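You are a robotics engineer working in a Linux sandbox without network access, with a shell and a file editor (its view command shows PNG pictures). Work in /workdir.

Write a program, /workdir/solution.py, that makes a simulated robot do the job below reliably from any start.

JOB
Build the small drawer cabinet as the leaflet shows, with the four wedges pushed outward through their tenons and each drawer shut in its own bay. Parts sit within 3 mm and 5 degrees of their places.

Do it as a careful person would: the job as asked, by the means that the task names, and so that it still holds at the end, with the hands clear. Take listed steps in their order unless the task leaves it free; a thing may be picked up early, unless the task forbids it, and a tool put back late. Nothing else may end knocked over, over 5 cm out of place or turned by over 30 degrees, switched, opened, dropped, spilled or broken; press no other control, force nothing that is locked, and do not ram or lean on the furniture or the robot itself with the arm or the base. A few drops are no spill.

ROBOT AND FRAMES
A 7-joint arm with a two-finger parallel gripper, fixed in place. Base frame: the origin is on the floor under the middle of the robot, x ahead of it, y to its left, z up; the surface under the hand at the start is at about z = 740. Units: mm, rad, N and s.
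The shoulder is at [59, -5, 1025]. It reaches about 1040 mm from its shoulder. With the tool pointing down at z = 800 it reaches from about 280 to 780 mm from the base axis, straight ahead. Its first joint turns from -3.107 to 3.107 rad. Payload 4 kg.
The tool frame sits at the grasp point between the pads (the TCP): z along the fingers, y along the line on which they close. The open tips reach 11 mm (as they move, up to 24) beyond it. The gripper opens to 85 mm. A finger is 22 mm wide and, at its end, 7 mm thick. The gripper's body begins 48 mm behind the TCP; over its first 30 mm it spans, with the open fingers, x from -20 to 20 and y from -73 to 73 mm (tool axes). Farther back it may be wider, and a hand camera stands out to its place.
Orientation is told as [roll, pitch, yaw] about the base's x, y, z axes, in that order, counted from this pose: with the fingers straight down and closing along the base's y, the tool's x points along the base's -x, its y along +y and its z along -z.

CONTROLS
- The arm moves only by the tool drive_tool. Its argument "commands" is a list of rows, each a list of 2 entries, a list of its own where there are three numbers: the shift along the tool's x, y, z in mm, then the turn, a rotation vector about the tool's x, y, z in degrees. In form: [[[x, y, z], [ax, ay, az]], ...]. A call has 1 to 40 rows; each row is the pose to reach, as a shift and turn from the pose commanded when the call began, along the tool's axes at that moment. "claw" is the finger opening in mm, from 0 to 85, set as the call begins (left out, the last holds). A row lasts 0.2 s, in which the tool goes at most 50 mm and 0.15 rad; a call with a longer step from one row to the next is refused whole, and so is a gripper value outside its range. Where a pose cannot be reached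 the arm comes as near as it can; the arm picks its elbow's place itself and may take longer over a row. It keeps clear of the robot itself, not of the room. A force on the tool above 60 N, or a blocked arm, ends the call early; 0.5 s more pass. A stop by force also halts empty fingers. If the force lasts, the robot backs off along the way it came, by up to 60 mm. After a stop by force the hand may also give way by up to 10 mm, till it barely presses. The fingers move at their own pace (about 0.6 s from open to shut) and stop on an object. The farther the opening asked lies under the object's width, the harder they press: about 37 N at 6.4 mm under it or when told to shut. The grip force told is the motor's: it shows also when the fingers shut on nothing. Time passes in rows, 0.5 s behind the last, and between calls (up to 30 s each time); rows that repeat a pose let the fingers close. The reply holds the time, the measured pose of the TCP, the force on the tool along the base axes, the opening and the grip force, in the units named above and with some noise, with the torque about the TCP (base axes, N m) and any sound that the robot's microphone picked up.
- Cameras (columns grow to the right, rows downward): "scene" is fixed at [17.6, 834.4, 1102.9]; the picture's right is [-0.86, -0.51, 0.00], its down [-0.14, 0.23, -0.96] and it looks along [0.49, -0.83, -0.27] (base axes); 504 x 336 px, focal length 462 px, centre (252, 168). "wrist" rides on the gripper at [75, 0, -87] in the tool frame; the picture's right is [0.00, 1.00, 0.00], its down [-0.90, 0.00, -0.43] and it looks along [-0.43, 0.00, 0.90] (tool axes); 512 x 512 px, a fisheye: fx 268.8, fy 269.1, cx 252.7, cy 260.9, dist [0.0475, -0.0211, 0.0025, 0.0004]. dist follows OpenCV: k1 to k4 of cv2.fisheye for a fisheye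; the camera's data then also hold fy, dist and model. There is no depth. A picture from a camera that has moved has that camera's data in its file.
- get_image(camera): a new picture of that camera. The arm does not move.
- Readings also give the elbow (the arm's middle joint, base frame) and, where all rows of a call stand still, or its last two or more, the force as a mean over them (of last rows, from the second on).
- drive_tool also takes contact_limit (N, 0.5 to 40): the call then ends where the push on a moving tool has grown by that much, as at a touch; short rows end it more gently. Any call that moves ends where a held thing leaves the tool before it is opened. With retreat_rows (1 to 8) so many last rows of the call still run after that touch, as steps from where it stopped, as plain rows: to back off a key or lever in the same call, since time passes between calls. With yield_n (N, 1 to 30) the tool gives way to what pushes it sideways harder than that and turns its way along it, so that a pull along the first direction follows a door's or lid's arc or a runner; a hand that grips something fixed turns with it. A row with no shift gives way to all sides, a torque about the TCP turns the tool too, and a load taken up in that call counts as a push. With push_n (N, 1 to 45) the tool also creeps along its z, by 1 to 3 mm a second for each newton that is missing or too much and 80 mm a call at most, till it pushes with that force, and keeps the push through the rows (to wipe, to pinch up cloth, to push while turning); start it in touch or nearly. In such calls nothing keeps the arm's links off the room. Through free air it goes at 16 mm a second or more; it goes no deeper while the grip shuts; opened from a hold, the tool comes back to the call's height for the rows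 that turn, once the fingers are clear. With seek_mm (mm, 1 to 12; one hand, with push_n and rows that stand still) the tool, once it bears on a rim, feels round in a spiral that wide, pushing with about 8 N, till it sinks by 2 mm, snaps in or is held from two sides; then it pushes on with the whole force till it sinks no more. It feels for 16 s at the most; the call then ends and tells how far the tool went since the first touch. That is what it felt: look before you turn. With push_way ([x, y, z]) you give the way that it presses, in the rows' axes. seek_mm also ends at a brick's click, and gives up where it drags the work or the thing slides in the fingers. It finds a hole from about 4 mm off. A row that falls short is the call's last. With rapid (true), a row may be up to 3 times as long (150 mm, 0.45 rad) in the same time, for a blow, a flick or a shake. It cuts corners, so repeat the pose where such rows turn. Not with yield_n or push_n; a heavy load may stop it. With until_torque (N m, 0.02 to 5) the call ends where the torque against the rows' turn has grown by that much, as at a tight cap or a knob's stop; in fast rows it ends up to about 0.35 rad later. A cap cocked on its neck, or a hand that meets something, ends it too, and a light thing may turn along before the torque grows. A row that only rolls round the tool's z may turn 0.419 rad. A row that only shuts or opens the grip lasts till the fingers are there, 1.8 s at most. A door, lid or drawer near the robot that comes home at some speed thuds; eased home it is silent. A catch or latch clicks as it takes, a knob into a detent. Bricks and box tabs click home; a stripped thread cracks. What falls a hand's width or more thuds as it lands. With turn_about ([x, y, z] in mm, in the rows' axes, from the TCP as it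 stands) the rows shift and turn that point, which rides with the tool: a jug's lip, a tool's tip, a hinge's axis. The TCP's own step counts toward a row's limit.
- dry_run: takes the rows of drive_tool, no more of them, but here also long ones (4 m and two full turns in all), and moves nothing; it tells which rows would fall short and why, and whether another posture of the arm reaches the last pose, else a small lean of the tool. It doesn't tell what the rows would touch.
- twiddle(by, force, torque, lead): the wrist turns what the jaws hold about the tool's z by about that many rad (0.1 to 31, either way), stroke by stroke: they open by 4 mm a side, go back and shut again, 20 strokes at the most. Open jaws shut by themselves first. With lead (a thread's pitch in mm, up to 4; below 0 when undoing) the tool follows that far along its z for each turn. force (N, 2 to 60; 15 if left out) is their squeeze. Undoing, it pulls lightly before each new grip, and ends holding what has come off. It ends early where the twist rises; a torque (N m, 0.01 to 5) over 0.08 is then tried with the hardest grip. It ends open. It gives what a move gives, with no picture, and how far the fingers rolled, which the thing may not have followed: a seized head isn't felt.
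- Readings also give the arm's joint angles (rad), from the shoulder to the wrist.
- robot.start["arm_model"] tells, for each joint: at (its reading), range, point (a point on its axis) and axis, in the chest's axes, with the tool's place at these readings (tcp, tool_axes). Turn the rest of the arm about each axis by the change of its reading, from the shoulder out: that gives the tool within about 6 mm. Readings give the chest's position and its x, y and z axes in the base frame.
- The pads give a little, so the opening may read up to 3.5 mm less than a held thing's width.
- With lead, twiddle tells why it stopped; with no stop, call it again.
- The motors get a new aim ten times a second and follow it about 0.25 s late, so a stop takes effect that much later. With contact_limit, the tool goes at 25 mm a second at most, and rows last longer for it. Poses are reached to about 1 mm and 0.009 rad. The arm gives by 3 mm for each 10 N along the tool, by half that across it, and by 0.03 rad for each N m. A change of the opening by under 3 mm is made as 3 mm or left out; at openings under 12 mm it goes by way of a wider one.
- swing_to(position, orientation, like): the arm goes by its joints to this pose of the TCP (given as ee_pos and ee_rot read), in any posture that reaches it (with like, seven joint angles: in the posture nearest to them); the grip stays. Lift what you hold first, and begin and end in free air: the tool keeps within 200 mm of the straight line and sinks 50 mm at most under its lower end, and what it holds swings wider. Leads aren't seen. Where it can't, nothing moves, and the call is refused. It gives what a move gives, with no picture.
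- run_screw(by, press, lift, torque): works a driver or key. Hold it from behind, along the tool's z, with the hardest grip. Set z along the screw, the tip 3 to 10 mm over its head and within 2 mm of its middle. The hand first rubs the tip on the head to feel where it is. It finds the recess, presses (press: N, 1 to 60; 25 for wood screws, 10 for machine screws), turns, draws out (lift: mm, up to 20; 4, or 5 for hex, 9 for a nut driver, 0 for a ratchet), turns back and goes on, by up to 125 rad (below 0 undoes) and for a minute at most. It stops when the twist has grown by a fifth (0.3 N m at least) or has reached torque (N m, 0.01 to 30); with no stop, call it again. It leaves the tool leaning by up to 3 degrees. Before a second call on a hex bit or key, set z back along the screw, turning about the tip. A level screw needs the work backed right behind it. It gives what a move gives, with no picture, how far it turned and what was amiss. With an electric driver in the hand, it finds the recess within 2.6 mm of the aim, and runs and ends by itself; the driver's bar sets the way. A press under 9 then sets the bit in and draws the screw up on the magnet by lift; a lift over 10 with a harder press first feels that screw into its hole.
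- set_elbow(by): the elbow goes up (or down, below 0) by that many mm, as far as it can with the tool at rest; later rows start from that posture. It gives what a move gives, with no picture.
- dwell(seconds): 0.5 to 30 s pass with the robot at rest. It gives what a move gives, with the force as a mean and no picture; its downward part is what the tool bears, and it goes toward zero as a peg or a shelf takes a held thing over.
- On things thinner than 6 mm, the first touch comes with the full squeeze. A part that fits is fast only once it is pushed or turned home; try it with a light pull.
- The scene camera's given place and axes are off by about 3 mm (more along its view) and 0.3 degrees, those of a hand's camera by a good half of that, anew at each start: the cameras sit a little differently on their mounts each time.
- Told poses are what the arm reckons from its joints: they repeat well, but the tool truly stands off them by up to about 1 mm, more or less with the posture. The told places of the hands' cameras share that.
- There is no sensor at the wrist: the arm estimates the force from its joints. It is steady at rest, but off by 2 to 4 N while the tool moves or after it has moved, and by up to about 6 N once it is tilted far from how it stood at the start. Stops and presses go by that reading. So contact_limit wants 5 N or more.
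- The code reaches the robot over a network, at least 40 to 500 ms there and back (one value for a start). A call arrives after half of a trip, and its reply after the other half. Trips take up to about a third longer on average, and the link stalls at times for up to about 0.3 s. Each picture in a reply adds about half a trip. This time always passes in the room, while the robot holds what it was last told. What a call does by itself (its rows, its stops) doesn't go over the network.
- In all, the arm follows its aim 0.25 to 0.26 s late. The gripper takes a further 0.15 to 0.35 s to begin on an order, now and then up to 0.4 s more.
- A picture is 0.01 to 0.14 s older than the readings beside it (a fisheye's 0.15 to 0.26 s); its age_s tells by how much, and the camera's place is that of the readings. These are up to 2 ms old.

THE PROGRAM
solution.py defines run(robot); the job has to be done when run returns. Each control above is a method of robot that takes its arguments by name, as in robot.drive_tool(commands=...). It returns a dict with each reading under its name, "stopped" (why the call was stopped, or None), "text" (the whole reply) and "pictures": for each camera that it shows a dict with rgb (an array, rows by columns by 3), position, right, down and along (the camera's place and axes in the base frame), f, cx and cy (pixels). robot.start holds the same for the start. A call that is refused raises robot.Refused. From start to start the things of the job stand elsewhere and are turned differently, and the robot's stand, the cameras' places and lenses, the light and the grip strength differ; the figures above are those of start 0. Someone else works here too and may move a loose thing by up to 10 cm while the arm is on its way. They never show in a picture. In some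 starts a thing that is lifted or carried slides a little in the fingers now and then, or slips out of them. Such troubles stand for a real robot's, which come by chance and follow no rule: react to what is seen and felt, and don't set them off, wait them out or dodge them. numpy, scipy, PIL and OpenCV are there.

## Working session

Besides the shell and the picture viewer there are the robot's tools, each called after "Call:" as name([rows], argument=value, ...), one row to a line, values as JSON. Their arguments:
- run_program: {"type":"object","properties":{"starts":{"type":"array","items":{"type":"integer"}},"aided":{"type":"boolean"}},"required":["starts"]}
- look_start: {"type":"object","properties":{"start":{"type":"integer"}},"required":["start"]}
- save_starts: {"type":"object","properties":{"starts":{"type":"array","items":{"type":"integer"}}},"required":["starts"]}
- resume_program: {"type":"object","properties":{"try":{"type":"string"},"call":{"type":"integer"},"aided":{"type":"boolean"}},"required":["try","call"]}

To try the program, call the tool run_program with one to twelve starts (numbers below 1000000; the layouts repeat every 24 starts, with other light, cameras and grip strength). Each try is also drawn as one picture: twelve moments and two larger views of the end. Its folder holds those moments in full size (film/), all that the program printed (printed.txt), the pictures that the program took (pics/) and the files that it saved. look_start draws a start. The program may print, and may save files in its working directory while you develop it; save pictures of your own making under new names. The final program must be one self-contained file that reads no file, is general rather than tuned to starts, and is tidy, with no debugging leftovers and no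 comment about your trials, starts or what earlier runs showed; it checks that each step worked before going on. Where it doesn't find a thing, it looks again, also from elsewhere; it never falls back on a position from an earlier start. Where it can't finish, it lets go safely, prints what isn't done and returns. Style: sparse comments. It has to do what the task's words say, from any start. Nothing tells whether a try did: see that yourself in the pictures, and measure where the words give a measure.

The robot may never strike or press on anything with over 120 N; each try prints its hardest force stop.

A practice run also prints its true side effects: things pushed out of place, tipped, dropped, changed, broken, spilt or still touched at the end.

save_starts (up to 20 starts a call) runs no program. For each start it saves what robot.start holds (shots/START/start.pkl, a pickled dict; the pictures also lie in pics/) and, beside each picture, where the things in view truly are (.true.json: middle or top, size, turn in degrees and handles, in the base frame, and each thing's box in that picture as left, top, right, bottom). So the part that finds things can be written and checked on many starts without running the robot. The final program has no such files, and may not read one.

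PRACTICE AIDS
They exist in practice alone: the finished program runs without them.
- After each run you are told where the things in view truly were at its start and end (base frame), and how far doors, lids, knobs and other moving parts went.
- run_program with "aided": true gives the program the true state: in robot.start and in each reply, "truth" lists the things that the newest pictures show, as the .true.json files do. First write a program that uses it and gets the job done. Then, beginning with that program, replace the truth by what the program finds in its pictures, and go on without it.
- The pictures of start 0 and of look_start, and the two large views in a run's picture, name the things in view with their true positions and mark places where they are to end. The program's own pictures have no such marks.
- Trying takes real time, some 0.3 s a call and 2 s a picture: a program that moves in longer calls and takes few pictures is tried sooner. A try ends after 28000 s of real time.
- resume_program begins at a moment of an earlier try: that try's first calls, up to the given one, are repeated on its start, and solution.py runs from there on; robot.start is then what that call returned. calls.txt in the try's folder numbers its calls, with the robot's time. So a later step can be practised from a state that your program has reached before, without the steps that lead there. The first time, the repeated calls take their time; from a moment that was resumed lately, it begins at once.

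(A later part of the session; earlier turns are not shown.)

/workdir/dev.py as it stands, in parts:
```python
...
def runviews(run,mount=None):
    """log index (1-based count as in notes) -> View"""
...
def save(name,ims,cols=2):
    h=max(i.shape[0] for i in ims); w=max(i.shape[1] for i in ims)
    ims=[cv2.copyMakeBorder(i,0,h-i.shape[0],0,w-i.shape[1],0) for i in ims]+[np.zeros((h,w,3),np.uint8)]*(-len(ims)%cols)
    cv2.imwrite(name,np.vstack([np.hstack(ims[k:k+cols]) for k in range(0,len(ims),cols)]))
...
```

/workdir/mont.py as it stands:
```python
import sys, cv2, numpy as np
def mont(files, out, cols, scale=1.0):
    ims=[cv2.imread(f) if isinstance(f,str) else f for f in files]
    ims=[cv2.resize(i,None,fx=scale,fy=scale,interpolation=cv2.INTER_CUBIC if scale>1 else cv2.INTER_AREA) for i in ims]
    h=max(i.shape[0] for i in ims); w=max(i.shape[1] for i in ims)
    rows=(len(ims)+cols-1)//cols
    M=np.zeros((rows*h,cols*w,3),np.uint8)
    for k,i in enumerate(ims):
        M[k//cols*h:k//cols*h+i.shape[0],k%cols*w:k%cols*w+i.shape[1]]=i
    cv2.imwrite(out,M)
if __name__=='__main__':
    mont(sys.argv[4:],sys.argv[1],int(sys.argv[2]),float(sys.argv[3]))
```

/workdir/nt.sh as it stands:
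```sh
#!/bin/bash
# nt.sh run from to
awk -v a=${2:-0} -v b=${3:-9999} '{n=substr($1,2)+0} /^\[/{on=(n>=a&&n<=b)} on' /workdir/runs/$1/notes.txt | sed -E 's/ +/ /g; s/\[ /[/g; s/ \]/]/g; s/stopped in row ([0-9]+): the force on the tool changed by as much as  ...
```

```bash
cd /workdir && W=200 ./nt.sh 040_start213 123 275 | grep -v 'elbow\|room' | cut -c1-175
```

```text
[123 309] follow divider 0.67 56 [-1.26 -1.86 -0.05 0.12 -0.08 -0.] 
[123 309] follow blue drawer 0.7 167 [-1.69 -2.71 0 0 0 -0.3] 
[123 309] == bottom divider [497.99 415.4 794.71 0.79 0.47] 22 0
[125 312] follow divider 0.69 56 [-0.07 0.39 -0.02 -0.02 -0 0.06] 
[125 312] follow wedge 0.82 72 [-0.55 -1.29 0 0 0 -0.82] 
[127 317] gripped divider gap 8.6 off [-0.56 0.13 0.05 -0.02 0.12 0.01] F [-0.1 0.1 3.1]
[130 326] held divider 0.41 0.43 50 [-0.37 -1.24 0 0 -0 0.06] [-0.36 -1.41 0 0 -0 0.06] nominal 
[130 326] cabinet 0.61 0.61 311 [-0.31 -0.12 -0.45 -0.14] [-0.32 -0.13 -0.16] 
[132 328] held divider 0.53 0.53 50 [-0.73 -1.15 -0 0 -0.01 0.04] [-0.73 -1.37 -0 0 -0.01 0.04] nominal 
[132 328] cabinet 0.48 0.48 271 [0.08 0.62 0.19 0.06] [0.09 0.66 0.09] 
[133 330] ready bottom divider [-0.64 -0.24 -1 0.06 0.15 0.09] F [-4.1 -1.5 3.3]
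[134 332] stop touch row 8 off 9.2 0.6 [-1.3 0.4 2.4] [-0.04 0.81 -0.37 1.67 -0.03 0.28 0.65]
[135 332] held divider 0.4 0.4 50 [-0.09 1.1 0 0 -0 0.04] [-0.1 1.33 0 0 -0 0.04] nominal 
[135 332] cabinet 0.56 0.56 264 [-0.37 0.45 -0.43 -0.08] [-0.39 0.47 -0.1] 
[135 332] pushed False F [-1.3 0.4 2.4] missing [-2.24 -2.52 -9.72] lean [0.05 0.12 0.07] 
[135 332] MISS True 0.2111361609136071
[139 338] held divider 0.42 0.47 50 [-0.75 0.5 -0 0 -0.01 0.07] [-0.77 -1.35 -0 0 -0.01 0.07] nominal 
[139 338] cabinet 0.6 0.6 311 [-0.27 0.19 -0.45 -0.05] [-0.27 0.2 -0.06] 
[141 340] held divider 0.25 0.25 56 [-0.08 -0.54 0 0 -0 0.04] [-0.06 -0.9 0 0 -0 0.04] nominal 
[141 340] cabinet 0.57 0.57 279 [-0.33 0.26 -0.4 -0.1] [-0.34 0.27 -0.11] 
[142 343] ready bottom divider [-0.14 0.48 0.16 -0.1 0.55 -0.02] F [-0.3 -0.5 1.3]
[144 345] held divider 0.27 0.29 50 [-0.21 1.14 0 0 -0 0.06] [-0.19 1.31 0 0 -0 0.05] nominal 
[144 345] cabinet 0.5 0.5 244 [-0.01 0.19 -0.3 -0.13] [-0.03 0.19 -0.15] 
[144 345] pushed True F [-3.1 0.2 6.4] missing [0.34 -1.09 -1.19] lean [0.37 0.24 0.27] 
[148 354] overlook 0.6 757 [0.33 -0.07 -0.14] 
[148 354] seated bottom divider 0.68 0.7 140 [-0.17 -0.44 -0.43 -0.19 -0.23 -0.1] [-0.24 -1.53 -0.2 -1.59 -0.38 -0.54] 
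[148 354] CHECKPOINT 4 calls 147
[151 364] follow divider 0.75 56 [-1.31 -1.8 -0.05 0.12 -0.09 -0.08] 
[151 364] follow blue drawer 0.67 206 [0.6 0.65 0 0 0 0.29] 
[151 364] follow wedge 0.75 68 [-0.86 0.56 0 0 0 0.18] 
[151 364] == bottom divider [466.84 446.6 794.71 0.78 0.47] 22 0
[154 369] follow divider 0.7 56 [-0.01 0.62 -0.03 -0.04 0 0.13] 
[156 374] gripped divider gap 8.6 off [-0.44 0.35 -0 -0.24 0.41 0.21] F [0.1 0.3 3.2]
[159 382] held divider 0.35 0.35 56 [-0.16 0.75 0 0 -0 0.03] [-0.16 0.87 0 0 -0 0.04] nominal 
[159 382] cabinet 0.52 0.52 404 [-0.74 0.34 0.03 -0.05] [-0.76 0.35 -0.05] 
[161 385] held divider 0.3 0.3 56 [-0.3 0.64 0 0 -0 0.06] [-0.29 0.7 0 0 -0 0.06] nominal 
[161 385] cabinet 0.52 0.52 363 [-0.49 0.21 -0.01 -0.07] [-0.49 0.22 -0.08] 
[162 387] ready bottom divider [-0.64 0.44 0.24 0.06 0.2 -0.13] F [-1.1 0.4 1.6]
[163 389] stop touch row 7 off 8.7 0.2 [-0.6 0 2.1] [-0.02 0.8 -0.52 1.8 0.67 0.22 -0.12]
[164 389] held divider 0.37 0.37 52 [-0.07 0.54 0 0 0 0.03] [-0.07 0.61 0 0 0 0.03] nominal 
[164 389] cabinet 0.46 0.46 355 [-0.81 0.13 -0 -0.07] [-0.83 0.15 -0.08] 
[164 389] pushed False F [-0.6 0 2.1] missing [-1.47 -1.02 -8.73] lean [0.06 0.16 0.1] 
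[169 400] overlook 0.6 925 [-0.38 -0.3 0.16] 
[169 400] follow yellow drawer 0.81 218 [-1.91 0.5 0 0 0 0.11] 
[169 400] seated bottom divider 0.79 0.81 136 [0.28 -0.03 -0.34 -0.19 0.22 0.16] [0.19 -0.51 -0.68 -0.94 0.17 0.45] 
[172 409] overlook 0.53 614 [-0.26 0.12 0.03] 
[172 409] follow yellow drawer 0.82 218 [0.04 0.44 0 0 0 -0.35] 
[172 409] follow wedge 0.68 84 [-0.24 1.44 0 0 0 -0.06] 
[172 409] seated bottom divider 0.74 0.77 108 [0.39 -0.33 -0.56 -0.07 0.16 -0.02] [-0.07 -0.33 -2.2 -0.14 -0.12 -0.11] 
[172 409] REDO
[175 416] follow divider 0.41 56 [-0.69 0.45 0 0 0 -0.17] 
[175 416] follow wedge 0.78 66 [-1.76 0.43 0 0 0 1.84] 
[177 421] gripped divider gap 9.4 off [-0.2 0.5 0.14 0.11 -0.01 0.01] F [-0.6 0.4 2.7]
[181 426] held divider 0.33 0.34 56 [-0.18 0.47 0 0 -0 0.04] [-0.18 0.57 0 0 -0 0.04] nominal 
[181 426] cabinet 0.51 0.51 391 [-0.44 0.47 -0.33 -0.11] [-0.45 0.47 -0.13] 
[183 429] held divider 0.3 0.3 52 [-0.21 0.41 0 0 -0 0.06] [-0.25 0.47 0 0 -0 0.06] nominal 
[183 429] cabinet 0.52 0.52 350 [0.07 -0.11 -0.2 0.05] [0.08 -0.12 0.06] 
[184 431] ready bottom divider [0 0.56 0.34 0.03 0 0.16] F [-1 -0.1 0.9]
[186 434] held divider 0.27 0.27 56 [-0.3 0.27 0 0 -0 0.07] [-0.29 0.31 0 0 -0 0.07] nominal 
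[186 434] cabinet 0.47 0.48 313 [0.01 -0.36 0.09 0.05] [0.01 -0.38 0.06] 
[186 434] pushed True F [-1.6 2.3 4.6] missing [-0.01 -0.98 -0.85] lean [-0.01 0.01 0.] 
[190 440] overlook 0.59 878 [0.41 -0.19 0.02] 
[190 440] follow yellow drawer 0.82 218 [-0.04 -0.38 0 0 0 0.32] 
[190 440] seated bottom divider 0.8 0.82 136 [0.51 -0.21 -0.56 -0.21 0.31 0.08] [0.31 -0.6 -1.36 -1.04 0.16 0.36] 
[190 440] CHECKPOINT 5 calls 189
[193 448] follow shelf 0.68 170 [-1.23 -0.97 0 0 0 -0.08] 
[193 448] inspect shelf 0.69 0.63 
[193 448] == lower shelf [804.94 44.35 776.96 -0.85 0.26] 20 0
[195 453] follow shelf 0.75 136 [0.13 0.15 0 0 0 0.01] 
[197 457] gripped shelf gap 5.8 off [-0.01 0.07 0.06 0.02 0.13 -0.07] F [-0.5 0.4 2.]
[201 470] held shelf 0.81 0.82 124 [-0.24 0.02 -1.14 -0.02 0.3 0.03] [-0.39 0.01 -2.13 0 -0.6 0.05] nominal 
[201 470] cabinet 0.55 0.55 398 [-0.22 -0.03 -0.5 0.04] [-0.22 -0.07 0.13] 
[203 472] held shelf 0.78 0.79 124 [-0.23 0 -1.15 -0.02 0.31 0.04] [-0.36 -0 -2.11 -0 -0.53 0.06] nominal 
[203 472] cabinet 0.54 0.55 331 [0.19 0.22 -0.55 0.11] [0.2 0.23 0.27] 
[204 474] ready lower shelf [0.25 0.15 -0.28 0.05 -0.03 0.16] F [-0.7 -1.2 0.5]
[206 477] held shelf 0.8 0.81 122 [-0.27 0.02 -1.15 -0.01 0.31 0.05] [-0.4 0.01 -2.13 0 -0.56 0.07] nominal 
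[206 477] cabinet 0.36 0.42 263 [0.65 0.36 -0.19 0.12] [1.18 -1.33 0.86] 
[206 477] pushed True F [-1.4 -0.9 -0.3] missing [-0.62 -0.28 0.78] lean [0.09 -0.01 0.06] 
[208 482] held shelf 0.75 0.78 106 [-0.27 0.03 -1.3 -0.01 0.36 0.03] [-0.47 0.02 -2.42 0.01 -0.28 0.05] nominal 
[208 482] cabinet 0.48 0.63 109 [1.17 0.06 0.04 0.06] [2.54 -0.18 0.22] 
[208 482] pushed True F [-0.7 -0.5 0.3] missing [-0.36 -0.65 0.85] lean [0.2 0 0.15] 
[212 490] overlook 0.49 836 [-0.75 -0.19 0.01] 
[212 490] follow yellow drawer 0.85 218 [1.25 0.16 0 0 0 -0.] 
[212 490] follow wedge 0.74 72 [-0.85 -1.38 0 0 0 1.62] 
[212 490] follow wedge 0.72 68 [-0.09 0.58 0 0 0 -0.06] 
[212 490] seated lower shelf 0.69 0.72 191 [1.5 1.08 -0.41 0.38 -0.07 -0.02] [1.64 1.51 -1.28 0.64 -0.15 -0.03] 
[212 490] CHECKPOINT 6 calls 211
[214 496] follow divider 0.73 56 [-0.89 0.01 0.01 0.04 -0.08 0.06] 
[214 496] follow wedge 0.72 84 [-1.07 -0.7 0 0 0 0.93] 
[214 496] follow wedge 0.75 72 [1.06 0.94 0 0 0 -0.76] 
[214 496] == lower divider [564.29 419.02 793.52 0.79 0.] 22 180
[216 505] follow divider 0.74 80 [-0.47 -1.48 -0.01 0.17 -0.06 -0.2] 
[218 510] gripped divider gap 8.6 off [0.47 -0.24 -0.43 -0.15 0.07 -0.18] F [0.2 -1.6 1.2]
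[220 518] stop stopped in row 12: the held thing left the tool; the commanded pose is now the measured one off 260.8 129.9 [1.4 -1 -0.3] [0.56 0.86 -0.51 0.76 0.34 1.54 0.76]
[220 518] TROUBLE the arm was stopped on its way ['build', 'put_in', 'go', 'reach']
[232 535] sighted divider 514 [(1.21, 35), (1.05, 44), (0.84, 35), (0.83, 50), (0.7, 50)] (array([588., 393., 740., 1., 35., -56.]), '')
[242 554] examine [1.21, 1.19] 0.0 [588 393 740 1 35 -56.] 
[244 567] overlook 0.48 1044 [0.72 0.75 0.11] 
[247 588] stop None off 35.1 0.2 [-4.9 -2.1 7.2] [0.99 1.45 0.7 0.38 -0.07 1.26 -1.43]
[247 588] dragged divider [84.36 85.34 0.] [-18.08 0.11 24.09 -0.11 0.21 -0.] [-4.9 -2.1 7.2] clock: 587.5
ee_pos: [674.1, 469.2, 765.7]
ee_rot: [0.002, 0.632, 2.618]
force: [-4.9, -2.1, 7.2]
torque: [0.02, -0.33, 0.23]
finger_gap: 0.0
grasp_force: 24.5
joint angles: [0.995, 1.449, 0.702, 0.379, -0.073, 1.262, -1.429]
joints allow a turn about the tool's z of: [
[256 605] sighted divider 466 [(1.14, 38), (1.0, 43), (0.96, 49), (0.82, 38), (0.72, 38)] (array([588., 393., 739., -1., 38., -58.]), '')
[264 619] examine [1.14, 1.21] 0.0 [587 395 740 0 40 -57.] 
[267 641] stop None off 23.3 0.1 [-4.1 -1.6 7.6] [1.04 1.23 0.56 0.94 -0.06 0.62 -0.91]
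[267 641] dragged divider [98.43 99.56 0.] [-11 -0.47 14.56 0.05 -0.02 -0.07] [-4.1 -1.6 7.6] clock: 640.8
ee_pos: [683.6, 489.7, 765.9]
ee_rot: [0.0, 0.628, -3.14]
force: [-4.1, -1.6, 7.6]
torque: [-0.22, -0.1, -0.14]
finger_gap: 0.0
grasp_force: 24.8
joint angles: [1.045, 1.234, 0.565, 0.939, -0.056, 0.62, -0.909]
joints allow a turn about the tool's z of: [2.
```

```bash
cd /workdir && ls runs/040_start213 | head -30; ls runs/040_start213/pics | sed -n 95,125p | tr '\n' ' '; cat dev.py | head -80
```

```text
calls.txt
dump_232.pkl
dump_242.pkl
dump_256.pkl
dump_264.pkl
dump_279.pkl
dump_287.pkl
dump_301.pkl
dump_309.pkl
dump_323.pkl
dump_331.pkl
dump_345.pkl
dump_353.pkl
dump_367.pkl
dump_375.pkl
dump_397.pkl
dump_404.pkl
dump_421.pkl
dump_430.pkl
dump_445.pkl
dump_455.pkl
dump_470.pkl
dump_480.pkl
dump_495.pkl
dump_505.pkl
dump_521.pkl
dump_529.pkl
dump_551.pkl
dump_563.pkl
dump_582.pkl
171_wrist.json 171_wrist.png 175_wrist.json 175_wrist.png 179_wrist.json 179_wrist.png 183_wrist.json 183_wrist.png 186_wrist.json 186_wrist.png 191_wrist.json 191_wrist.png 194_wrist.json 194_wrist.png 197_wrist.json 197_wrist.png 202_wrist.json 202_wrist.png 206_wrist.json 206_wrist.png 209_wrist.json 209_wrist.png 215_wrist.json 215_wrist.png 217_wrist.json 217_wrist.png 221_wrist.json 221_wrist.png 225_wrist.json 225_wrist.png 228_wrist.json import glob, json, os, pickle, sys, time
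src=''.join(open(f).read() for f in sorted(glob.glob('/workdir/src/*.py')))
exec(compile(src,'src','exec'),globals())
np.set_printoptions(precision=2,suppress=True,linewidth=170)
from mont import mont
from lib0 import loadpic
CAM=frame((75,0,-87),rot=np.array([[0,1,0],[-0.9015,0,-0.4328],[-0.4328,0,0.9015]]).T)
def oldview(f,gap,mount):
    p=loadpic(f); ax=np.array([p[k] for k in('right','down','along')]).T
    return View(p,CAM,gap,mount)
def draw(v,items,scale=2,crop=None,others=(),gain=1.0):
    rgb=255*(v.rgb/255)**(1/gain)
    im=cv2.resize(np.clip(rgb,0,255).astype(np.uint8)[:,:,::-1],None,fx=scale,fy=scale,interpolation=cv2.INTER_CUBIC).copy()
    cs,_=cv2.findContours(v.open,cv2.RETR_LIST,cv2.CHAIN_APPROX_NONE)
    cv2.drawContours(im,[c*scale for c in cs],-1,(255,0,0),1)
    alluv=[]
    for shape,T in items:
        e=Edges(v,shape,T,list(others),4)
        if not e.count: continue
        o,w=e.match(1.0); alluv.append(e.uv)
        for uv,ww in zip(e.uv,w):
            cv2.circle(im,tuple(((uv+0.5)*scale-0.5).round().astype(int).tolist()),1,(0,255,0) if ww>0.4 else (0,0,255),-1)
    if crop and alluv:
        u=np.vstack(alluv); c=(u.min(0)+u.max(0))/2; c=np.clip(c,crop/2,512-crop/2); x0,y0=((c-crop/2)*scale).astype(int)
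        im=im[y0:y0+crop*scale,x0:x0+crop*scale]
    return im
def pose(T): return np.r_[T[:3,3],np.degrees(Rotation.from_matrix(T[:3,:3]).as_euler('xyz'))]
def orth(view,o,u,v,ur,vr,S=6,tick=10,gain=1.0):
    o,u,v=[np.array(a,float) for a in (o,u,v)]
    U,V=np.meshgrid(np.arange(ur[0]*S,ur[1]*S)/S,np.arange(vr[0]*S,vr[1]*S)/S)
    uv=view.project(o+U[...,None]*u+V[...,None]*v).astype(np.float32)
    im=cv2.remap(view.rgb[:,:,::-1],uv[...,0],uv[...,1],cv2.INTER_CUBIC)
    im=np.clip(255*(np.clip(im,0,255)/255.)**(1/gain),0,255).astype(np.uint8).copy()
    for a in range(int(np.ceil(ur[0]/tick))*tick,int(ur[1]),tick):
        x=int((a-ur[0])*S); cv2.putText(im,str(a),(x-10,12),0,0.4,(255,255,0),1)
        for b in range(int(np.ceil(vr[0]/tick))*tick,int(vr[1]),tick):
            y=int((b-vr[0])*S); cv2.drawMarker(im,(x,y),(255,0,255),0,5,1)
    for b in range(int(np.ceil(vr[0]/tick))*tick,int(vr[1]),tick):
        cv2.putText(im,str(b),(0,int((b-vr[0])*S)+4),0,0.4,(255,255,0),1)
    return im
KIND={'cabinet plinth':('plinth',0),'left cabinet side':('left side',24),'right cabinet side':('right side',24),'white back panel':('back',6),'brown divider':('divider',10),'lipped shelf':('shelf',0),'crested top board':('top',0),'dark wedge':('wedge',0),'blue drawer':('blue drawer',0),'red drawer':('red drawer',0),'yellow drawer':('yellow drawer',0)}
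def truth_pose(t):
    kind,z=KIND[t['name']]; T=frame(t['centre'][:2]+[TABLE+z],t['yaw']-(90 if kind=='wedge' else 0))
    if kind in DRAWERS: T=T@frame((0,8,0))
    return kind,T
def truths(lists):
    out=[]
    for l in lists:
        for t in l:
            if t['name'] not in KIND: continue
            k,T=truth_pose(t)
            if not any(k==k2 and apart(T,T2)[0]<8 for k2,T2 in out): out.append((k,T))
    return out
def survey(run):
    L=pickle.load(open(f'runs/{run}/log.pkl','rb')); fs=sorted(glob.glob(f'runs/{run}/pics/*_wrist.png'))[1:]
    mount=np.eye(4); return [View(loadpic(f),HAND_EYE,0,mount) for f in fs], truths([d['truth'] for _,_,d in L if 'truth' in d]), L
def shape_of(k): return SHAPES[k]
def note(*a): print(*a)
def versus(*a): return ''
def runviews(run,mount=None):
    """log index (1-based count as in notes) -> View"""
    L=pickle.load(open(f'runs/{run}/log.pkl','rb')); fs=sorted(glob.glob(f'runs/{run}/pics/*_wrist.png'))
    mount=np.eye(4) if mount is None else mount; gap=85; out={}; metas=[(f,json.load(open(f[:-4]+'.json'))) for f in fs]
    for i,(n,kw,d) in enumerate(L):
        gap=d.get('finger_gap',gap)
        if n=='get_image' and 'wrist' in d.get('pictures',{}):
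            p=d['pictures']['wrist']; k=min(range(len(metas)),key=lambda k:np.abs(np.array(metas[k][1]['position'])-p['position']).sum()+abs(int(os.path.basename(metas[k][0])[:3])-i)*1e-3)
            q=dict(p); q['rgb']=cv2.imread(metas[k][0])[:,:,::-1]; v=View(q,HAND_EYE,gap,mount); v.truth=d.get('truth'); v.file=metas[k][0]; out[i+1]=v
    return out,L
def mount_of(run):
    import re
    for l in open(f'runs/{run}/notes.txt'):
        if ' calibrated ' in l and 'first' not in l:
            v=np.array(re.findall(r'\[([^\]]*)\]',l)[1].split(),float); M=frame(v[:3],rot=Rotation.from_euler('xyz',v[3:],degrees=True).as_matrix())
    return M
def P(*v): return frame(v[:3],rot=Rotation.from_euler('xyz',v[3:],degrees=True).as_matrix())
def save(name,ims,cols=2):
    h=max(i.shape[0] for i in ims); w=max(i.shape[1] for i in ims)
    ims=[cv2.copyMakeBorder(i,0,h-i.shape[0],0,w-i.shape[1],0) for i in ims]+[np.zeros((h,w,3),np.uint8)]*(-len(ims)%cols)
    cv2.imwrite(name,np.vstack([np.hstack(ims[k:k+cols]) for k in range(0,len(ims),cols)]))
```

```bash
cd /workdir && sed -n 80,140p dev.py; ./r - <<'E'
from dev import *
V,L=runviews('040_start213')
ks=[k for k in V if 221<=k<=266]; print(ks)
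ims=[V[k].rgb[:,:,::-1].astype(np.uint8) for k in (223,236,244,259)  if k in V]
ims=[V[k].rgb[:,:,::-1].astype(np.uint8) for k in (ks[0],ks[5],ks[10],ks[-3])]
save('tmp/a.png',ims,2)
E
```

```text
    cv2.imwrite(name,np.vstack([np.hstack(ims[k:k+cols]) for k in range(0,len(ims),cols)]))
def offline(run,stage):
    """A Builder restored from a checkpoint, without a robot."""
    s=pickle.load(open(f'runs/{run}/state_{stage:02d}.pkl','rb'))
    class R: start=dict(s['start'],pictures={'wrist':s['wrist']})
    b=Builder(R); d=open('/workdir/debug.py').read(); g=dict(globals()); exec(d[d.index('def restore'):d.index('def resumed')],g); g['restore'](b,s); return b
def surveyed(run):
    """A Builder with the layout of the first truth lists, without a robot."""
    V,L=runviews(run,mount_of(run)); vs=[V[k] for k in V if 5<k<17]
    st=dict(L[0][2])
    class R: start=st
    b=Builder(R); b.finder=f=Finder(vs[:2]); f.depth_doubt=0; lay=b.layout
    tr=truths([d['truth'] for _,_,d in L[:19] if 'truth' in d])
    T=[T for k,T in tr if k=='left side'][0]; room=frame((*T[:2,3],TABLE),yaw_of(T))@frame((117,0,0))
    lay.furnish(room); lay.things=[Thing(k,T,racked=k in('left side','right side','back','divider')) for k,T in tr]
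    lay.cabinet=[t for t in lay.things if t.kind=='plinth'][0]
    lay.furniture+=f.leaflet(vs,room,lay.cover()); return b,V,L
def runpics(run):
    """log index -> (file, picture data, gap, truth), without loading pictures"""
    L=pickle.load(open(f'runs/{run}/log.pkl','rb')); fs=sorted(glob.glob(f'runs/{run}/pics/*_wrist.png'))
    pos=np.array([json.load(open(f[:-4]+'.json'))['position'] for f in fs]); num=np.array([int(os.path.basename(f).split('_')[0]) for f in fs]); gap=85; out={}
    for i,(n,kw,d) in enumerate(L):
        gap=d.get('finger_gap',gap)
        if n=='get_image' and 'wrist' in d.get('pictures',{}):
            p=d['pictures']['wrist']; k=(np.abs(pos-p['position']).sum(1)+abs(num-i)*1e-3).argmin(); out[i+1]=(fs[k],p,gap,d.get('truth'))
    return out,L
def mkview(pic,mount):
    q=dict(pic[1]); q['rgb']=cv2.imread(pic[0])[:,:,::-1]; v=View(q,HAND_EYE,pic[2],mount); v.file=pic[0]; v.truth=pic[3] if len(pic)>3 else None; return v
def replayed(run,upto=None,quiet=True):
    """Runs the current code against the logged replies as long as its calls are of the same kind; returns the Builder."""
    pics,L=runpics(run)
    class Stop(BaseException): pass
    class R:
        class Refused(Exception): pass
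        start=dict(L[0][2]); k=0
        def __getattr__(s,name):
            def call(**kw):
                R.k+=1
                if R.k>=len(L) or L[R.k][0]!=name or (upto and R.k>=upto): raise Stop()
                d=dict(L[R.k][2])
                if 'refused' in d: raise R.Refused(d['refused'])
                if R.k+1 in pics: d['pictures']={'wrist':dict(pics[R.k+1][1],rgb=cv2.imread(pics[R.k+1][0])[:,:,::-1])}
                return d
            return call
    g=globals(); old=g['note']
    g.update(resumed=lambda b:False,experiment=lambda b:None,checkpoint=lambda b:False,dump=lambda *a:None)
    import traceback; g['traceback']=traceback
    if quiet: g['note']=lambda *a:None
    b=Builder(R())
    try: b.work()
    except Stop: pass
    except Failure as e: print('Failure',e)
    finally: g['note']=old
    b.calls=R.k; return b
[224, 226, 228, 230, 232, 234, 236, 238, 240, 242, 244, 250, 252, 254, 256, 258, 260, 262, 264]
```

View /workdir/tmp/a.png

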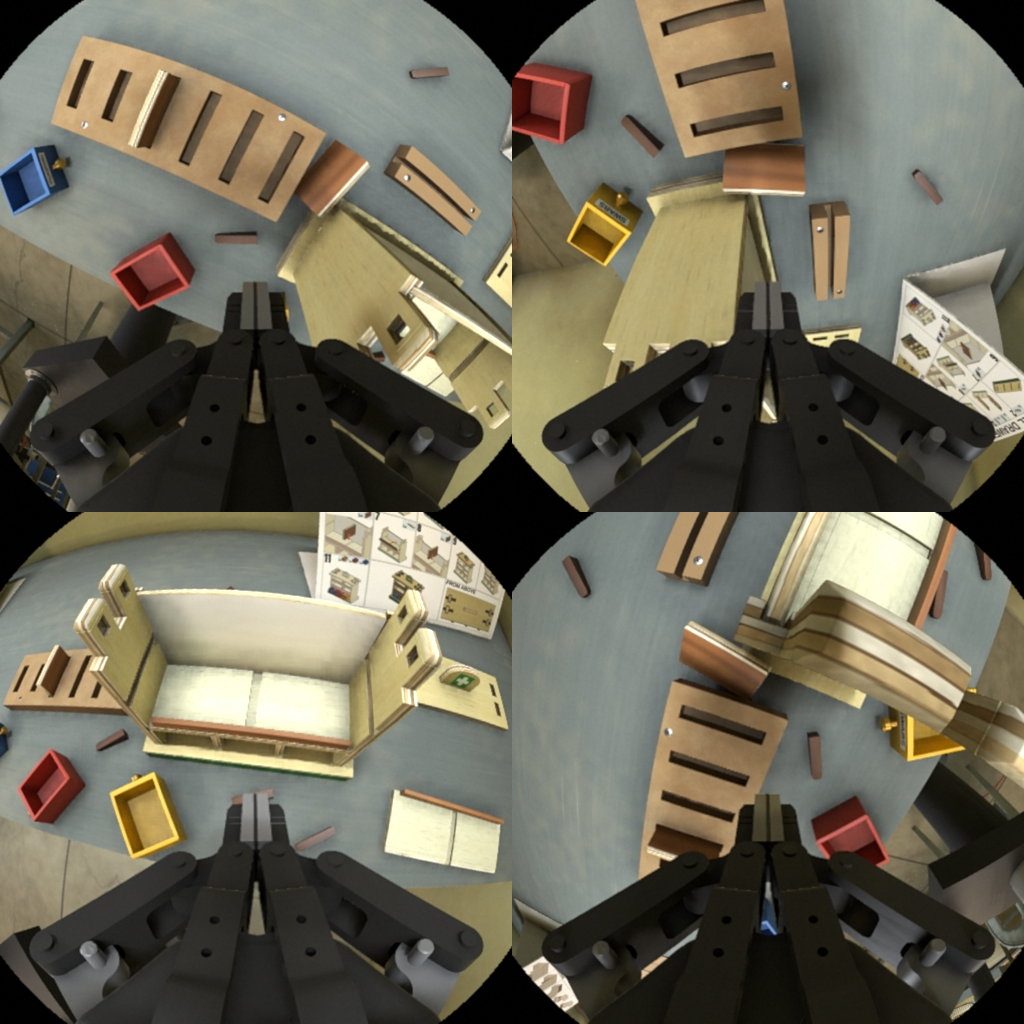

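```bash
cd /workdir && diff tmp/src_037/b_see.py src/b_see.py; diff tmp/src_037/a_geom.py src/a_geom.py;  diff tmp/src_037/f_hand.py src/f_hand.py; diff tmp/src_037/g_job.py src/g_job.py; grep -n "divider\|def plinth" -A1 src/a_geom.py | head -60
```

```text
5a6
> CLIPPED = np.log(252)
24c25,26
<         self.hues = cv2.merge([g, r - g, g - b])
---
>         # what is overexposed counts as pale wood
>         self.hues = cv2.merge([g, r - g, np.where(g > CLIPPED, np.maximum(g - b, 0.33), g - b)])
402c402,403
<     (('divider',), [UPRIGHT, (Y, 90), (X, 90)]), (('wedge',), [UPRIGHT, *ON_SIDE, (X, 188.3)]),
---
>     (('divider',), [UPRIGHT, (Y, 90), (X, 90)]),
>     (('wedge',), [UPRIGHT, *ON_SIDE, (X, 188.3), (X, 90), (X, -90)]),
317,318c317,318
<             alike = loose.score < fit.score + 0.12 or np.less(apart(home, loose.T), 2.2).all()
<             if fit.score > 0.33 and alike and not self.hitched:
---
>             alike = fit.score > 0.33 and (loose.score < fit.score + 0.12 or np.less(apart(home, loose.T), 2.2).all())
>             if alike and not self.hitched:
324c324
<         thing.T = loose.T
---
>         thing.T = home if alike else loose.T
1:"""Builds the small drawer cabinet: plinth, sides, back, dividers, shelves, top, wedges, drawers."""
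2-import contextlib
--
253:def plinth_shape():
254-    s = Shape((-125, 125, -55, 55, 0, 24))
--
286:def divider_shape():
287-    s = Shape((-4.5, 4.5, -36, 36, 0, 49), step=3)
--
380:          'divider': divider_shape(), 'shelf': shelf_shape(), 'top': top_shape(), 'wedge': wedge_shape(),
381-          'rack': stand_shape(280, 104, 24), 'holder': stand_shape(140, 40, 28), **dict.fromkeys(DRAWERS, drawer_shape())}
--
384:          *[('divider', frame((x, 0, 10))) for x in (-15, 29, 73, 117)]]
385-SHAPES['kit'] = joined([(SHAPES[kind], T) for kind, T in STANDS + RACKED])
--
389:EDGE_ON = ('back', 'divider')
390-
--
402:    (('divider',), [UPRIGHT, (Y, 90), (X, 90)]),
403-    (('wedge',), [UPRIGHT, *ON_SIDE, (X, 188.3), (X, 90), (X, -90)]),
```

```bash
cd /workdir && cat src/b_see.py; sed -n 253,300p src/a_geom.py
```

```text
# ---------------------------------------------------------------- pictures

HAND_EYE = frame((75, 0, -86.9), rot=spin(-Y * np.arctan2(0.43, 0.9)) @ spin(Z * np.pi / 2))
CLIPPED = np.log(252)


def camera_pose(picture):
    axes = np.array([picture[k] for k in ('right', 'down', 'along')], float).T
    return frame(picture['position'], rot=Rotation.from_matrix(axes).as_matrix())


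class View:
    """A picture of the hand camera. mount corrects the camera's told place."""

    def __init__(self, picture, hand_eye, gap, mount):
        self.lens = picture['f'], picture['fy'], picture['cx'] - 0.5, picture['cy'] - 0.5, np.asarray(picture['dist'])
        self.told = camera_pose(picture)
        self.tool, self.gap, self.mount = self.told @ inv(hand_eye), gap, mount
        self.rgb = np.asarray(picture['rgb'], np.float32)
        r, g, b = cv2.split(cv2.GaussianBlur(self.rgb, (0, 0), 0.6))
        self.tones = cv2.merge([(r + g + b) / 3, r - g, (r + g) / 2 - b])
        r, g, b = (np.log(cv2.GaussianBlur(c, (0, 0), 0.6) + 4) for c in (r, g, b))
        # what is overexposed counts as pale wood
        self.hues = cv2.merge([g, r - g, np.where(g > CLIPPED, np.maximum(g - b, 0.33), g - b)])
        self.disc = np.zeros(self.rgb.shape[:2], np.uint8)
        cv2.circle(self.disc, (round(self.lens[2]), round(self.lens[3])), 289, 1, -1)
        self.disc[:6], self.disc[-6:], self.disc[:, :6], self.disc[:, -6:] = 0, 0, 0, 0
        hand = np.array([apply(T, corners_of(box)) for T, box in gripper_boxes(self.tool, gap)])
        self.open = self.disc & cv2.erode(self.paint(np.ones_like(self.disc), hand), np.ones((7, 7), np.uint8))

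    @property
    def camera(self):
        return self.told @ self.mount

    @property
    def eye(self):
        return self.camera[:3, 3]

    def project(self, points):
        fx, fy, cx, cy, k = self.lens
        c = apply(inv(self.camera), points)
        r = np.hypot(c[..., 0], c[..., 1]) + 1e-9
        t = np.minimum(np.arctan2(r, c[..., 2]), 1.5)
        t2 = t * t
        scale = t * (1 + t2 * (k[0] + t2 * (k[1] + t2 * (k[2] + t2 * k[3])))) / r
        return np.stack([cx + fx * scale * c[..., 0], cy + fy * scale * c[..., 1]], -1)

    def rays(self, uv):
        fx, fy, cx, cy, k = self.lens
        xy, angles = (uv - (cx, cy)) / (fx, fy), np.linspace(0, 1.5, 300)
        t = np.interp(np.linalg.norm(xy, axis=1), angles * np.polyval([*k[::-1], 1], angles ** 2), angles)[:, None]
        return np.c_[np.sin(t) * unit(xy), np.cos(t)] @ self.camera[:3, :3].T

    def paint(self, mask, solids):
        """Clears the mask where the solids show, each given by eight corners."""
        solids = solids[(apply(inv(self.camera), solids)[..., 2] > 0).any(1)]
        for uv in self.project((solids[:, :, None] + solids[:, None]).reshape(-1, 64, 3) / 2):
            cv2.fillConvexPoly(mask, cv2.convexHull(uv.round().astype(np.int32)), 0)
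        return mask

    def of_hand(self):
        """The same picture with the gripper not masked out, for what is held in front of it."""
        view = copy.copy(self)
        view.open = self.disc
        return view

    def beside(self, boxes):
        """The pixels that show none of the boxes."""
        solids = []
        for T, box in boxes:
            cuts = [span(lo - 1.5, hi + 1.5, 80) for lo, hi in np.reshape(box, (3, 2))]
            solids += [apply(T, grid(*piece)) for piece in itertools.product(*[zip(c, c[1:]) for c in cuts])]
        return self.paint(self.open.copy(), np.reshape(solids, (-1, 8, 3)))

    def sample(self, image, uv, smooth=True):
        flat = np.asarray(uv, np.float32).reshape(-1, 2)
        padded = np.vstack([flat, np.zeros((-len(flat) % 512, 2), np.float32)]).reshape(-1, 512, 2)
        out = cv2.remap(image, padded, None, cv2.INTER_LINEAR if smooth else cv2.INTER_NEAREST)
        return out.reshape(-1, *image.shape[2:])[:len(flat)].reshape(*uv.shape[:-1], *image.shape[2:])

    def sees(self, points, solids):
        seen = self.sample(self.open, self.project(points), False) > 0
        seen[seen] = ~solids.hide(self.eye, points[seen])
        return seen


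class Edges:
    """The edge strength across each visible edge sample of a shape, within reach pixels."""
    STEP = 0.5

    def __init__(self, view, shape, T, others, reach):
        self.view, s = view, shape.samples
        points = apply(T, s[:, :3])
        along, out, normal = (s[:, k:k + 3] @ T[:3, :3].T for k in (3, 6, 9))
        facing = (unit(view.eye - points) * normal).sum(1) > 0.06
        solids = Boxes([(T, b) for b in shape.boxes] + others)
        self.index = np.flatnonzero(facing)
        if len(self.index):
            self.index = self.index[view.sees(points[facing] + 0.1 * normal[facing], solids)]
        self.count = len(self.index)
        if not self.count:
            return
        self.points, along, out = points[self.index], along[self.index], out[self.index]
        self.uv = view.project(self.points)
        lens = np.stack([view.project(self.points + 0.1 * e) - self.uv for e in np.eye(3)], -1) * 10
        tangent = unit(np.einsum('nij,nj->ni', lens, along))
        across = tangent[:, ::-1] * (1, -1)
        across *= np.sign(np.einsum('ni,nij,nj->n', across, lens, out))[:, None]
        self.across, self.pull = across, np.einsum('ni,nij->nj', across, lens)
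        self.offsets = np.arange(-reach, reach + 0.01, self.STEP)
        wide = np.arange(-reach - 0.5, reach + 0.51, self.STEP)
        uv = self.uv[:, None] + wide[:, None] * across[:, None]
        tones = sum(view.sample(view.tones, uv + k * tangent[:, None]) for k in (-1.3, 0, 1.3)) / 3
        fall = tones[:, :-2] - tones[:, 2:]
        pale = s[self.index, 12:13] > 0
        strength = np.where(pale, fall[..., 0] + 0.5 * fall[..., 2],
                            np.sqrt((fall ** 2) @ (1.0, 2.0, 1.5)))
        self.strength = np.maximum(strength, 0) * view.sample(view.open, uv[:, 1:-1], False)
        self.level = 1.5 + 0.04 * tones[:, 1:-1, 0]

    def peaks(self):
        """For each offset: how much it counts as an edge, and the exact offset of that edge."""
        g = self.strength
        left, right = np.roll(g, 1, 1), np.roll(g, -1, 1)
        peak = (g >= left) & (g > right)
        peak[:, [0, -1]] = False
        exact = self.offsets + self.STEP * np.clip((right - left) / (2 * (2 * g - left - right) + 1e-6), -1, 1)
        nearby = cv2.dilate(g.astype(np.float32), np.ones((1, 11), np.uint8))
        return peak * g ** 2 / (g ** 2 + self.level ** 2) * g / (nearby + 1e-6), exact

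    def match(self, width):
        """The offset to the likeliest edge of each sample, and its weight."""
        worth, exact = self.peaks()
        worth = worth * np.exp(-0.5 * (exact / width) ** 2)
        best, rows = worth.argmax(1), np.arange(self.count)
        return exact[rows, best], worth[rows, best]

    def jacobian(self, T, pivot):
        arm = self.points - apply(T, pivot)
        return np.hstack([self.pull @ T[:3, :3], np.cross(arm, self.pull) @ T[:3, :3]])


def spread(x=0.0, y=0.0, z=0.0, rx=0.0, ry=0.0, rz=0.0):
    """How far a pose may be off along and about its own axes, in mm and degrees."""
    return np.r_[x, y, z, np.radians([rx, ry, rz])]


def sliding(T, reach, rise, turn):
    """The spread of a thing that slides and turns on a level surface, whichever way up it lies."""
    return spread(*np.abs(np.array([(reach, reach, rise), (0, 0, turn)]) @ np.abs(T[:3, :3])).round(2).ravel())


def edges_in(views, shape, T, others, reach):
    return [e for e in (Edges(v, shape, T, others, reach) for v in views) if e.count]


def search(views, shape, T, limits, others, pivot):
    """The best poses on a grid over the three loosest ways to move."""
    size = np.r_[1, 1, 1, np.full(3, shape.size / 2)]
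    loose = np.argsort(-limits * size)[:3]
    found = edges_in(views, shape, T, others, 2)
    if not found:
        return []
    J = np.vstack([e.jacobian(T, pivot) for e in found])[:, loose]
    pixels = np.percentile(np.abs(J), 90, axis=0) * limits[loose]
    steps = grid(*[np.linspace(-1, 1, 2 * int(np.clip(np.ceil(p / 1.5), 1, 9)) + 1) for p in pixels])
    steps *= limits[loose]
    reach = int(np.clip(pixels.sum(), 4, 40))
    worth = np.vstack([e.peaks()[0] for e in edges_in(views, shape, T, others, reach)]).astype(np.float32)
    blur = max(2.0, pixels.max() / 5)
    worth = np.minimum(cv2.GaussianBlur(worth, (0, 1), blur) * blur * 2.5, 1)
    rows = np.arange(0, len(J), max(1, len(J) // 250))
    at = np.clip(np.rint((steps @ J[rows].T + reach) / Edges.STEP).astype(int), 0, worth.shape[1] - 1)
    score, poses = worth[rows, at].mean(1), []
    for _ in range(2):
        best = steps[score.argmax()]
        step = np.zeros(6)
        step[loose] = best
        poses.append(nudged(T, step, pivot))
        score[np.sqrt((((steps - best) @ J[rows].T) ** 2).mean(1)) < 3] = -1
    return poses


class Fit:
    """A shape's pose, refined until its edges lie on those in the pictures."""

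    def __init__(self, views, shape, T, limits, others=(), pivot=None, coarse=True):
        self.views, self.shape, self.others, self.limits = views, shape, list(others), limits
        self.pivot = shape.middle if pivot is None else np.array(pivot, float)
        self.prior = T
        starts = [T] + (search(views, shape, T, limits, self.others, self.pivot) if coarse else [])
        self.score, self.count, self.T, self.doubt = max((self.refine(s) for s in starts), key=lambda r: r[0])

    def refine(self, T):
        free = self.limits > 0
        stiff = 4 / self.limits[free] ** 2
        for width in (2.5, 1.8, 1.2, 0.9, 0.7):
            found = edges_in(self.views, self.shape, T, self.others, 6 if width > 1.5 else 4)
            if sum(e.count for e in found) < 8:
                return 0.0, 0, T, self.limits
            J = np.vstack([e.jacobian(T, self.pivot) for e in found])[:, free]
            offset, worth = np.hstack([e.match(width) for e in found])
            back = inv(T) @ self.prior
            home = np.r_[apply(back, self.pivot) - self.pivot, Rotation.from_matrix(back[:3, :3]).as_rotvec()]
            normal = J.T @ (J * worth[:, None]) + np.diag(stiff)
            step = np.zeros(6)
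            step[free] = np.linalg.solve(normal, J.T @ (offset * worth) + stiff * home[free])
            T = nudged(T, step, self.pivot)
        doubt = np.zeros(6)
        doubt[free] = np.sqrt(np.diag(np.linalg.inv(normal)))
        return worth.mean(), len(worth), T, doubt
def plinth_shape():
    s = Shape((-125, 125, -55, 55, 0, 24))
    s.flat(-125, 125, -55, 55, 24, pale=True)
    for k in (-1, 1):
        s.flat(105 * k - 6.4, 105 * k + 6.4, -25.4, 25.4, 24, pale=True, hole=True)
        s.flat(34.5 * k - 4.9, 34.5 * k + 4.9, -38.9, 33.9, 24, pale=True, hole=True)
    return s


def side_shape(inward):
    """The origin lies between the shoulders; the grooved face looks along inward times x."""
    s = Shape((-6, 6, -45, 45, 0, 151.2), (-6, 6, -25, 25, -14, 0),
              (-6, 6, -33, -7, 151.2, 186), (-6, 6, 7, 33, 151.2, 186), step=5)
    half = [(25, -12), (25, 0), (45, 0), (45, 151.2), (33, 151.2), (33, 184), (7, 184), (7, 151.2)]
    s.prism(half + [(-y, z) for y, z in half[::-1]], -6, 6, skip=(5, 9, 15))
    for x, y in grid((-6, 6), (-20, 20)):
        s.face([(x, y - 5.4, 162.2), (x, y + 5.4, 162.2), (x, y + 5.4, 176), (x, y - 5.4, 176)], X * x / 6, hole=True)
    return grooved(s, inward)


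def grooved(s, inward):
    for y0, y1, z0, z1 in ((-45, 33.6, 41.6, 51.4), (-45, 33.6, 96.6, 106.4), (33.6, 40.4, 0, 151.2)):
        corners = [(6 * inward, y, z) for y, z in ((y0, z0), (y1, z0), (y1, z1), (y0, z1))]
        s.face(corners, X * inward, hole=True, skip=(1, 3) if z0 else (0, 2))
    return s


def back_shape():
    s = Shape((-103.5, 103.5, -3, 3, 0, 151), step=6)
    s.block(-103.5, 103.5, -3, 3, 0.7, 150.6)
    return s


def divider_shape():
    s = Shape((-4.5, 4.5, -36, 36, 0, 49), step=3)
    s.block(-4.5, 4.5, -36, 36, 0.7, 48.3)
    return s


def shelf_shape():
    s = Shape((-103.5, 103.5, -39, 39, 0, 9), (-96, 96, -39, -33, 9, 23))
    for k in (-1, 1):
        corners = [(k * x, y, 9) for x, y in ((4.9, -33), (4.9, 33), (103.5, 33), (103.5, -39))]
        s.face(corners, Z, pale=True, skip=(1, 3))
        s.face([(k * x, y, 7.5) for x, y in ((7, 39), (100, 39), (100, 0))], Z, pale=True, skip=(1, 2))
    s.flat(-96, 96, -39, -33, 23)
    s.face([(-96, -39, 9), (96, -39, 9), (96, -39, 23), (-96, -39, 23)], -Y, skip=(0, 2))
    s.face([(-96, -33, 9), (96, -33, 9), (96, -33, 23), (-96, -33, 23)], Y, skip=(2,))
```

```bash
cd /workdir && grep -n 'MISS' runs/040_start142/notes.txt runs/040_start38/notes.txt | cut -c1-100; grep -h 'held wedge' runs/03[0-9]_*/notes.txt runs/040_*/notes.txt | sed -E 's/[][]/ /g' | awk '{if ($6>$5+0.05) print $1,$5,$6,$7,"wide y",$15}' | head -40; grep -h 'held wedge' runs/03[0-9]_*/notes.txt runs/040_*/notes.txt | wc -l
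```

```text
runs/040_start142/notes.txt:162:[144 331] MISS False 0.15638773595213387
runs/040_start142/notes.txt:398:[392 867] MISS True -0.2691075085249949
runs/040_start142/notes.txt:438:[444 1020] MISS True -0.4261169192724646
runs/040_start142/notes.txt:450:[457 1058] MISS True -0.02455598994582899
runs/040_start38/notes.txt:384:[393 846] MISS True -0.09238575858246999
433 0.42 0.52 48 wide y -1.84
48 0.32 0.38 60 wide y -4.45
355 0.39 0.54 30 wide y -0.35
430 0.33 0.42 48 wide y 3.13
433 0.28 0.38 31 wide y -3.98
607 0.51 0.59 32 wide y -0.62
68 0.35 0.52 48 wide y 6.49
295 0.37 0.56 30 wide y -0.55
57 0.4 0.47 45 wide y -0.86
282 0.47 0.56 30 wide y -0.2
350 0.35 0.47 34 wide y -1.3
286 0.35 0.43 36 wide y 7.13
320 0.49 0.63 25 wide y -1.3
316 0.45 0.55 48 wide y 2.36
326 0.43 0.55 20 wide y -3.79
371 0.42 0.49 34 wide y 3.25
200 0.39 0.53 30 wide y -0.23
270 0.37 0.58 30 wide y -0.57
324 0.33 0.43 32 wide y -0.8
373 0.28 0.39 32 wide y -1.29
415 0.48 0.56 30 wide y -1.54
331 0.39 0.5 34 wide y -0.01
359 0.6 0.75 30 wide y -1.26
435 0.38 0.45 48 wide y 1.21
442 0.37 0.45 48 wide y -2.56
270 0.46 0.56 22 wide y -1.21
418 0.58 0.65 26 wide y -1.26
459 0.45 0.54 48 wide y 3.56
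466 0.52 0.66 48 wide y -4.34
352 0.45 0.66 30 wide y -0.43
388 0.51 0.6 48 wide y -0.84
331 0.53 0.59 22 wide y -1.12
353 0.43 0.5 44 wide y -1.75
379 0.45 0.54 48 wide y -0.34
344 0.35 0.45 48 wide y -1.21
392 0.52 0.59 30 wide y -8.51
353 0.47 0.57 30 wide y -0.72
299 0.47 0.63 32 wide y -1.02
326 0.39 0.5 30 wide y -0.42
351 0.44 0.58 32 wide y -0.48
603
```

```bash
cd /workdir && W=190 ./nt.sh 040_start142 378 410 | grep -v 'elbow\|room'; echo; W=190 ./nt.sh 040_start38 385 406 | grep -v 'elbow\|room';  W=190 ./nt.sh 040_start142 130 152 | grep -v 'elbow\|room'
```

```text
[378 830] gripped wedge gap 10.0 off [-0.49 -0.44 -0.1 0 0.23 -0.1] F [-1 0 0.7]
[382 852] held wedge 0.57 0.57 48 [-0.02 0.31 0 0 0 0.03] [-0.02 0.41 0 0 0 0.03] nominal 
[382 852] cabinet 0.7 0.7 259 [0.65 0.45 -0.03 -0.13] [0.69 0.43 -0.16] 
[389 862] held wedge 0.57 0.57 48 [-0 -0.51 -0 0 0.01 0.04] [0 -0.59 -0 -0 0.01 0.04] nominal 
[389 862] cabinet 0.63 0.64 221 [0.53 0.36 0.03 -0.03] [0.58 0.4 -0.] 
[390 864] ready wedge [-0.6 0.27 0.06 0.12 -0 0.26] F [-1.4 0.2 1.4]
[392 867] held wedge 0.52 0.59 30 [0.19 -0.45 0 -0 -0 0.02] [0.3 -8.51 0 0 -0.01 0.02] nominal 
[392 867] cabinet 0.52 0.53 269 [-1.44 0.57 0.02 -0.03] [-1.5 0.66 0.03] 
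[392 867] pushed True F [-1.1 -1.3 2.3] missing [-9.5 -0.33 0.09] lean [0.01 0.01 0.] 
[392 867] MISS True -0.2691075085249949
[396 877] overlook 0.28 1115 [-10.52 8.03 -2.34] 
[396 877] TROUBLE the wedge lies too crooked in the fingers ['build', 'put_in']
[398 910] held wedge 0.32 0.35 41 [0.02 -0.12 -0 0 0 0.04] [0.03 -0.99 -0 0 0 0.04] nominal 
[404 922] overlook 0.59 1086 [0.83 -0.53 0.02] 
[406 928] follow wedge 0.7 68 [-0.45 7.15 0 0 0 -0.43] 
[406 928] inspect wedge 0.69 0.29 
[406 928] == wedge [611.36 19.01 766.5 0.78 0.] 24 0
[408 932] follow wedge 0.73 48 [-0.56 0.53 0 0 0 1.] 
[410 937] gripped wedge gap 10.0 off [0.26 -0.04 0.2 0 -0.11 0.1] F [-0.7 -0.3 0.6]

[390 841] held wedge 0.48 0.48 40 [0.05 -0.02 0 -0 -0 -0.01] [0.05 -0.08 0 -0 -0 -0.01] nominal 
[390 841] cabinet 0.6 0.6 292 [-0.08 0.23 0.03 0.01] [-0.08 0.31 0.06] 
[391 843] ready wedge [0.01 -0.25 -0.12 0.03 -0 0.17] F [-1 -1.6 0.3]
[393 846] held wedge 0.35 0.45 28 [-0.09 0.16 -0 0 0 -0.01] [-0.05 -5.4 -0 -0 0 -0.01] nominal 
[393 846] cabinet 0.48 0.49 292 [-0.08 0.17 0.02 0.] [-0.03 0.32 0.09] 
[393 846] pushed True F [-0.4 -1.2 0.7] missing [-4.97 -0.21 -0.14] lean [0.02 0.04 0.] 
[393 846] MISS True -0.09238575858246999
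[397 856] overlook 0.55 1050 [0.23 0.1 0.08] 
[397 856] TROUBLE the wedge lies too crooked in the fingers ['build', 'put_in']
[400 866] held wedge 0.57 0.57 48 [0.16 -0.29 -0 0 -0 0.04] [0.16 -0.36 -0 0 -0 0.04] nominal 
[130 301] follow divider 0.54 45 [-4.3 4.49 0 0 0 -0.14] 
[130 301] TROUBLE the divider has moved ['build', 'secure', 'take']
[132 304] overlook 0.62 976 [0.25 0.24 -0.05] 
[134 308] overlook 0.69 692 [0.16 -0.2 -0.04] 
[134 308] follow wedge 0.71 84 [0.27 -0.09 0 0 0 -0.25] 
[134 308] seated bottom divider 0.67 0.71 108 [-0.01 0.8 -0.31 -0.19 -0.01 -0.04] [-0.23 0.03 -1.5 -1.75 0.04 0.08] 
[136 315] overlook 0.66 470 [-0.41 -0.07 0.09] 
[136 315] follow wedge 0.8 84 [-0.04 0.03 0 0 0 -0.15] 
[136 315] seated bottom divider 0.76 0.81 108 [0.4 0.25 -0.69 0.11 0.17 -0.19] [-0.05 0.35 -2.47 0.46 -0.25 -0.35] 
[136 315] REDO
[138 322] follow divider 0.56 45 [-4.27 -1.32 0 0 0 0.09] 
[140 326] gripped divider gap 9.2 off [0.32 -0.33 -0.04 -0.02 -0.13 0.04] F [-2.8 0.9 2.2]
[144 331] held divider 0.37 0.37 50 [-0.38 -0.21 -0 -0 -0 -0.08] [-0.38 -0.25 -0 -0 -0 -0.08] nominal 
[144 331] cabinet 0.23 0.69 320 [0.23 0.04 -0.14 0.17] [4.07 0.3 0.26] 
[144 331] MISS False 0.15638773595213387
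[146 334] overlook 0.61 993 [3.6 0.01 0.31] 
[148 338] held divider 0.39 0.39 56 [0.04 -0.22 0 0 0 -0.01] [0.04 -0.24 0 0 0 -0.01] nominal 
[148 338] cabinet 0.69 0.69 321 [-0.2 0.41 -0.16 -0.05] [-0.21 0.42 -0.06] 
[150 340] held divider 0.36 0.36 52 [-0.01 -0.28 -0 0 -0 -0.01] [-0.01 -0.27 -0 0 -0 -0.01] nominal 
[150 340] cabinet 0.65 0.65 249 [0.64 0.33 -0.17 -0.11] [0.67 0.35 -0.12] 
[151 342] ready bottom divider [0.54 -0.38 -0.03 -0.25 0.11 0.05] F [-0.5 2.3 1.4]
```

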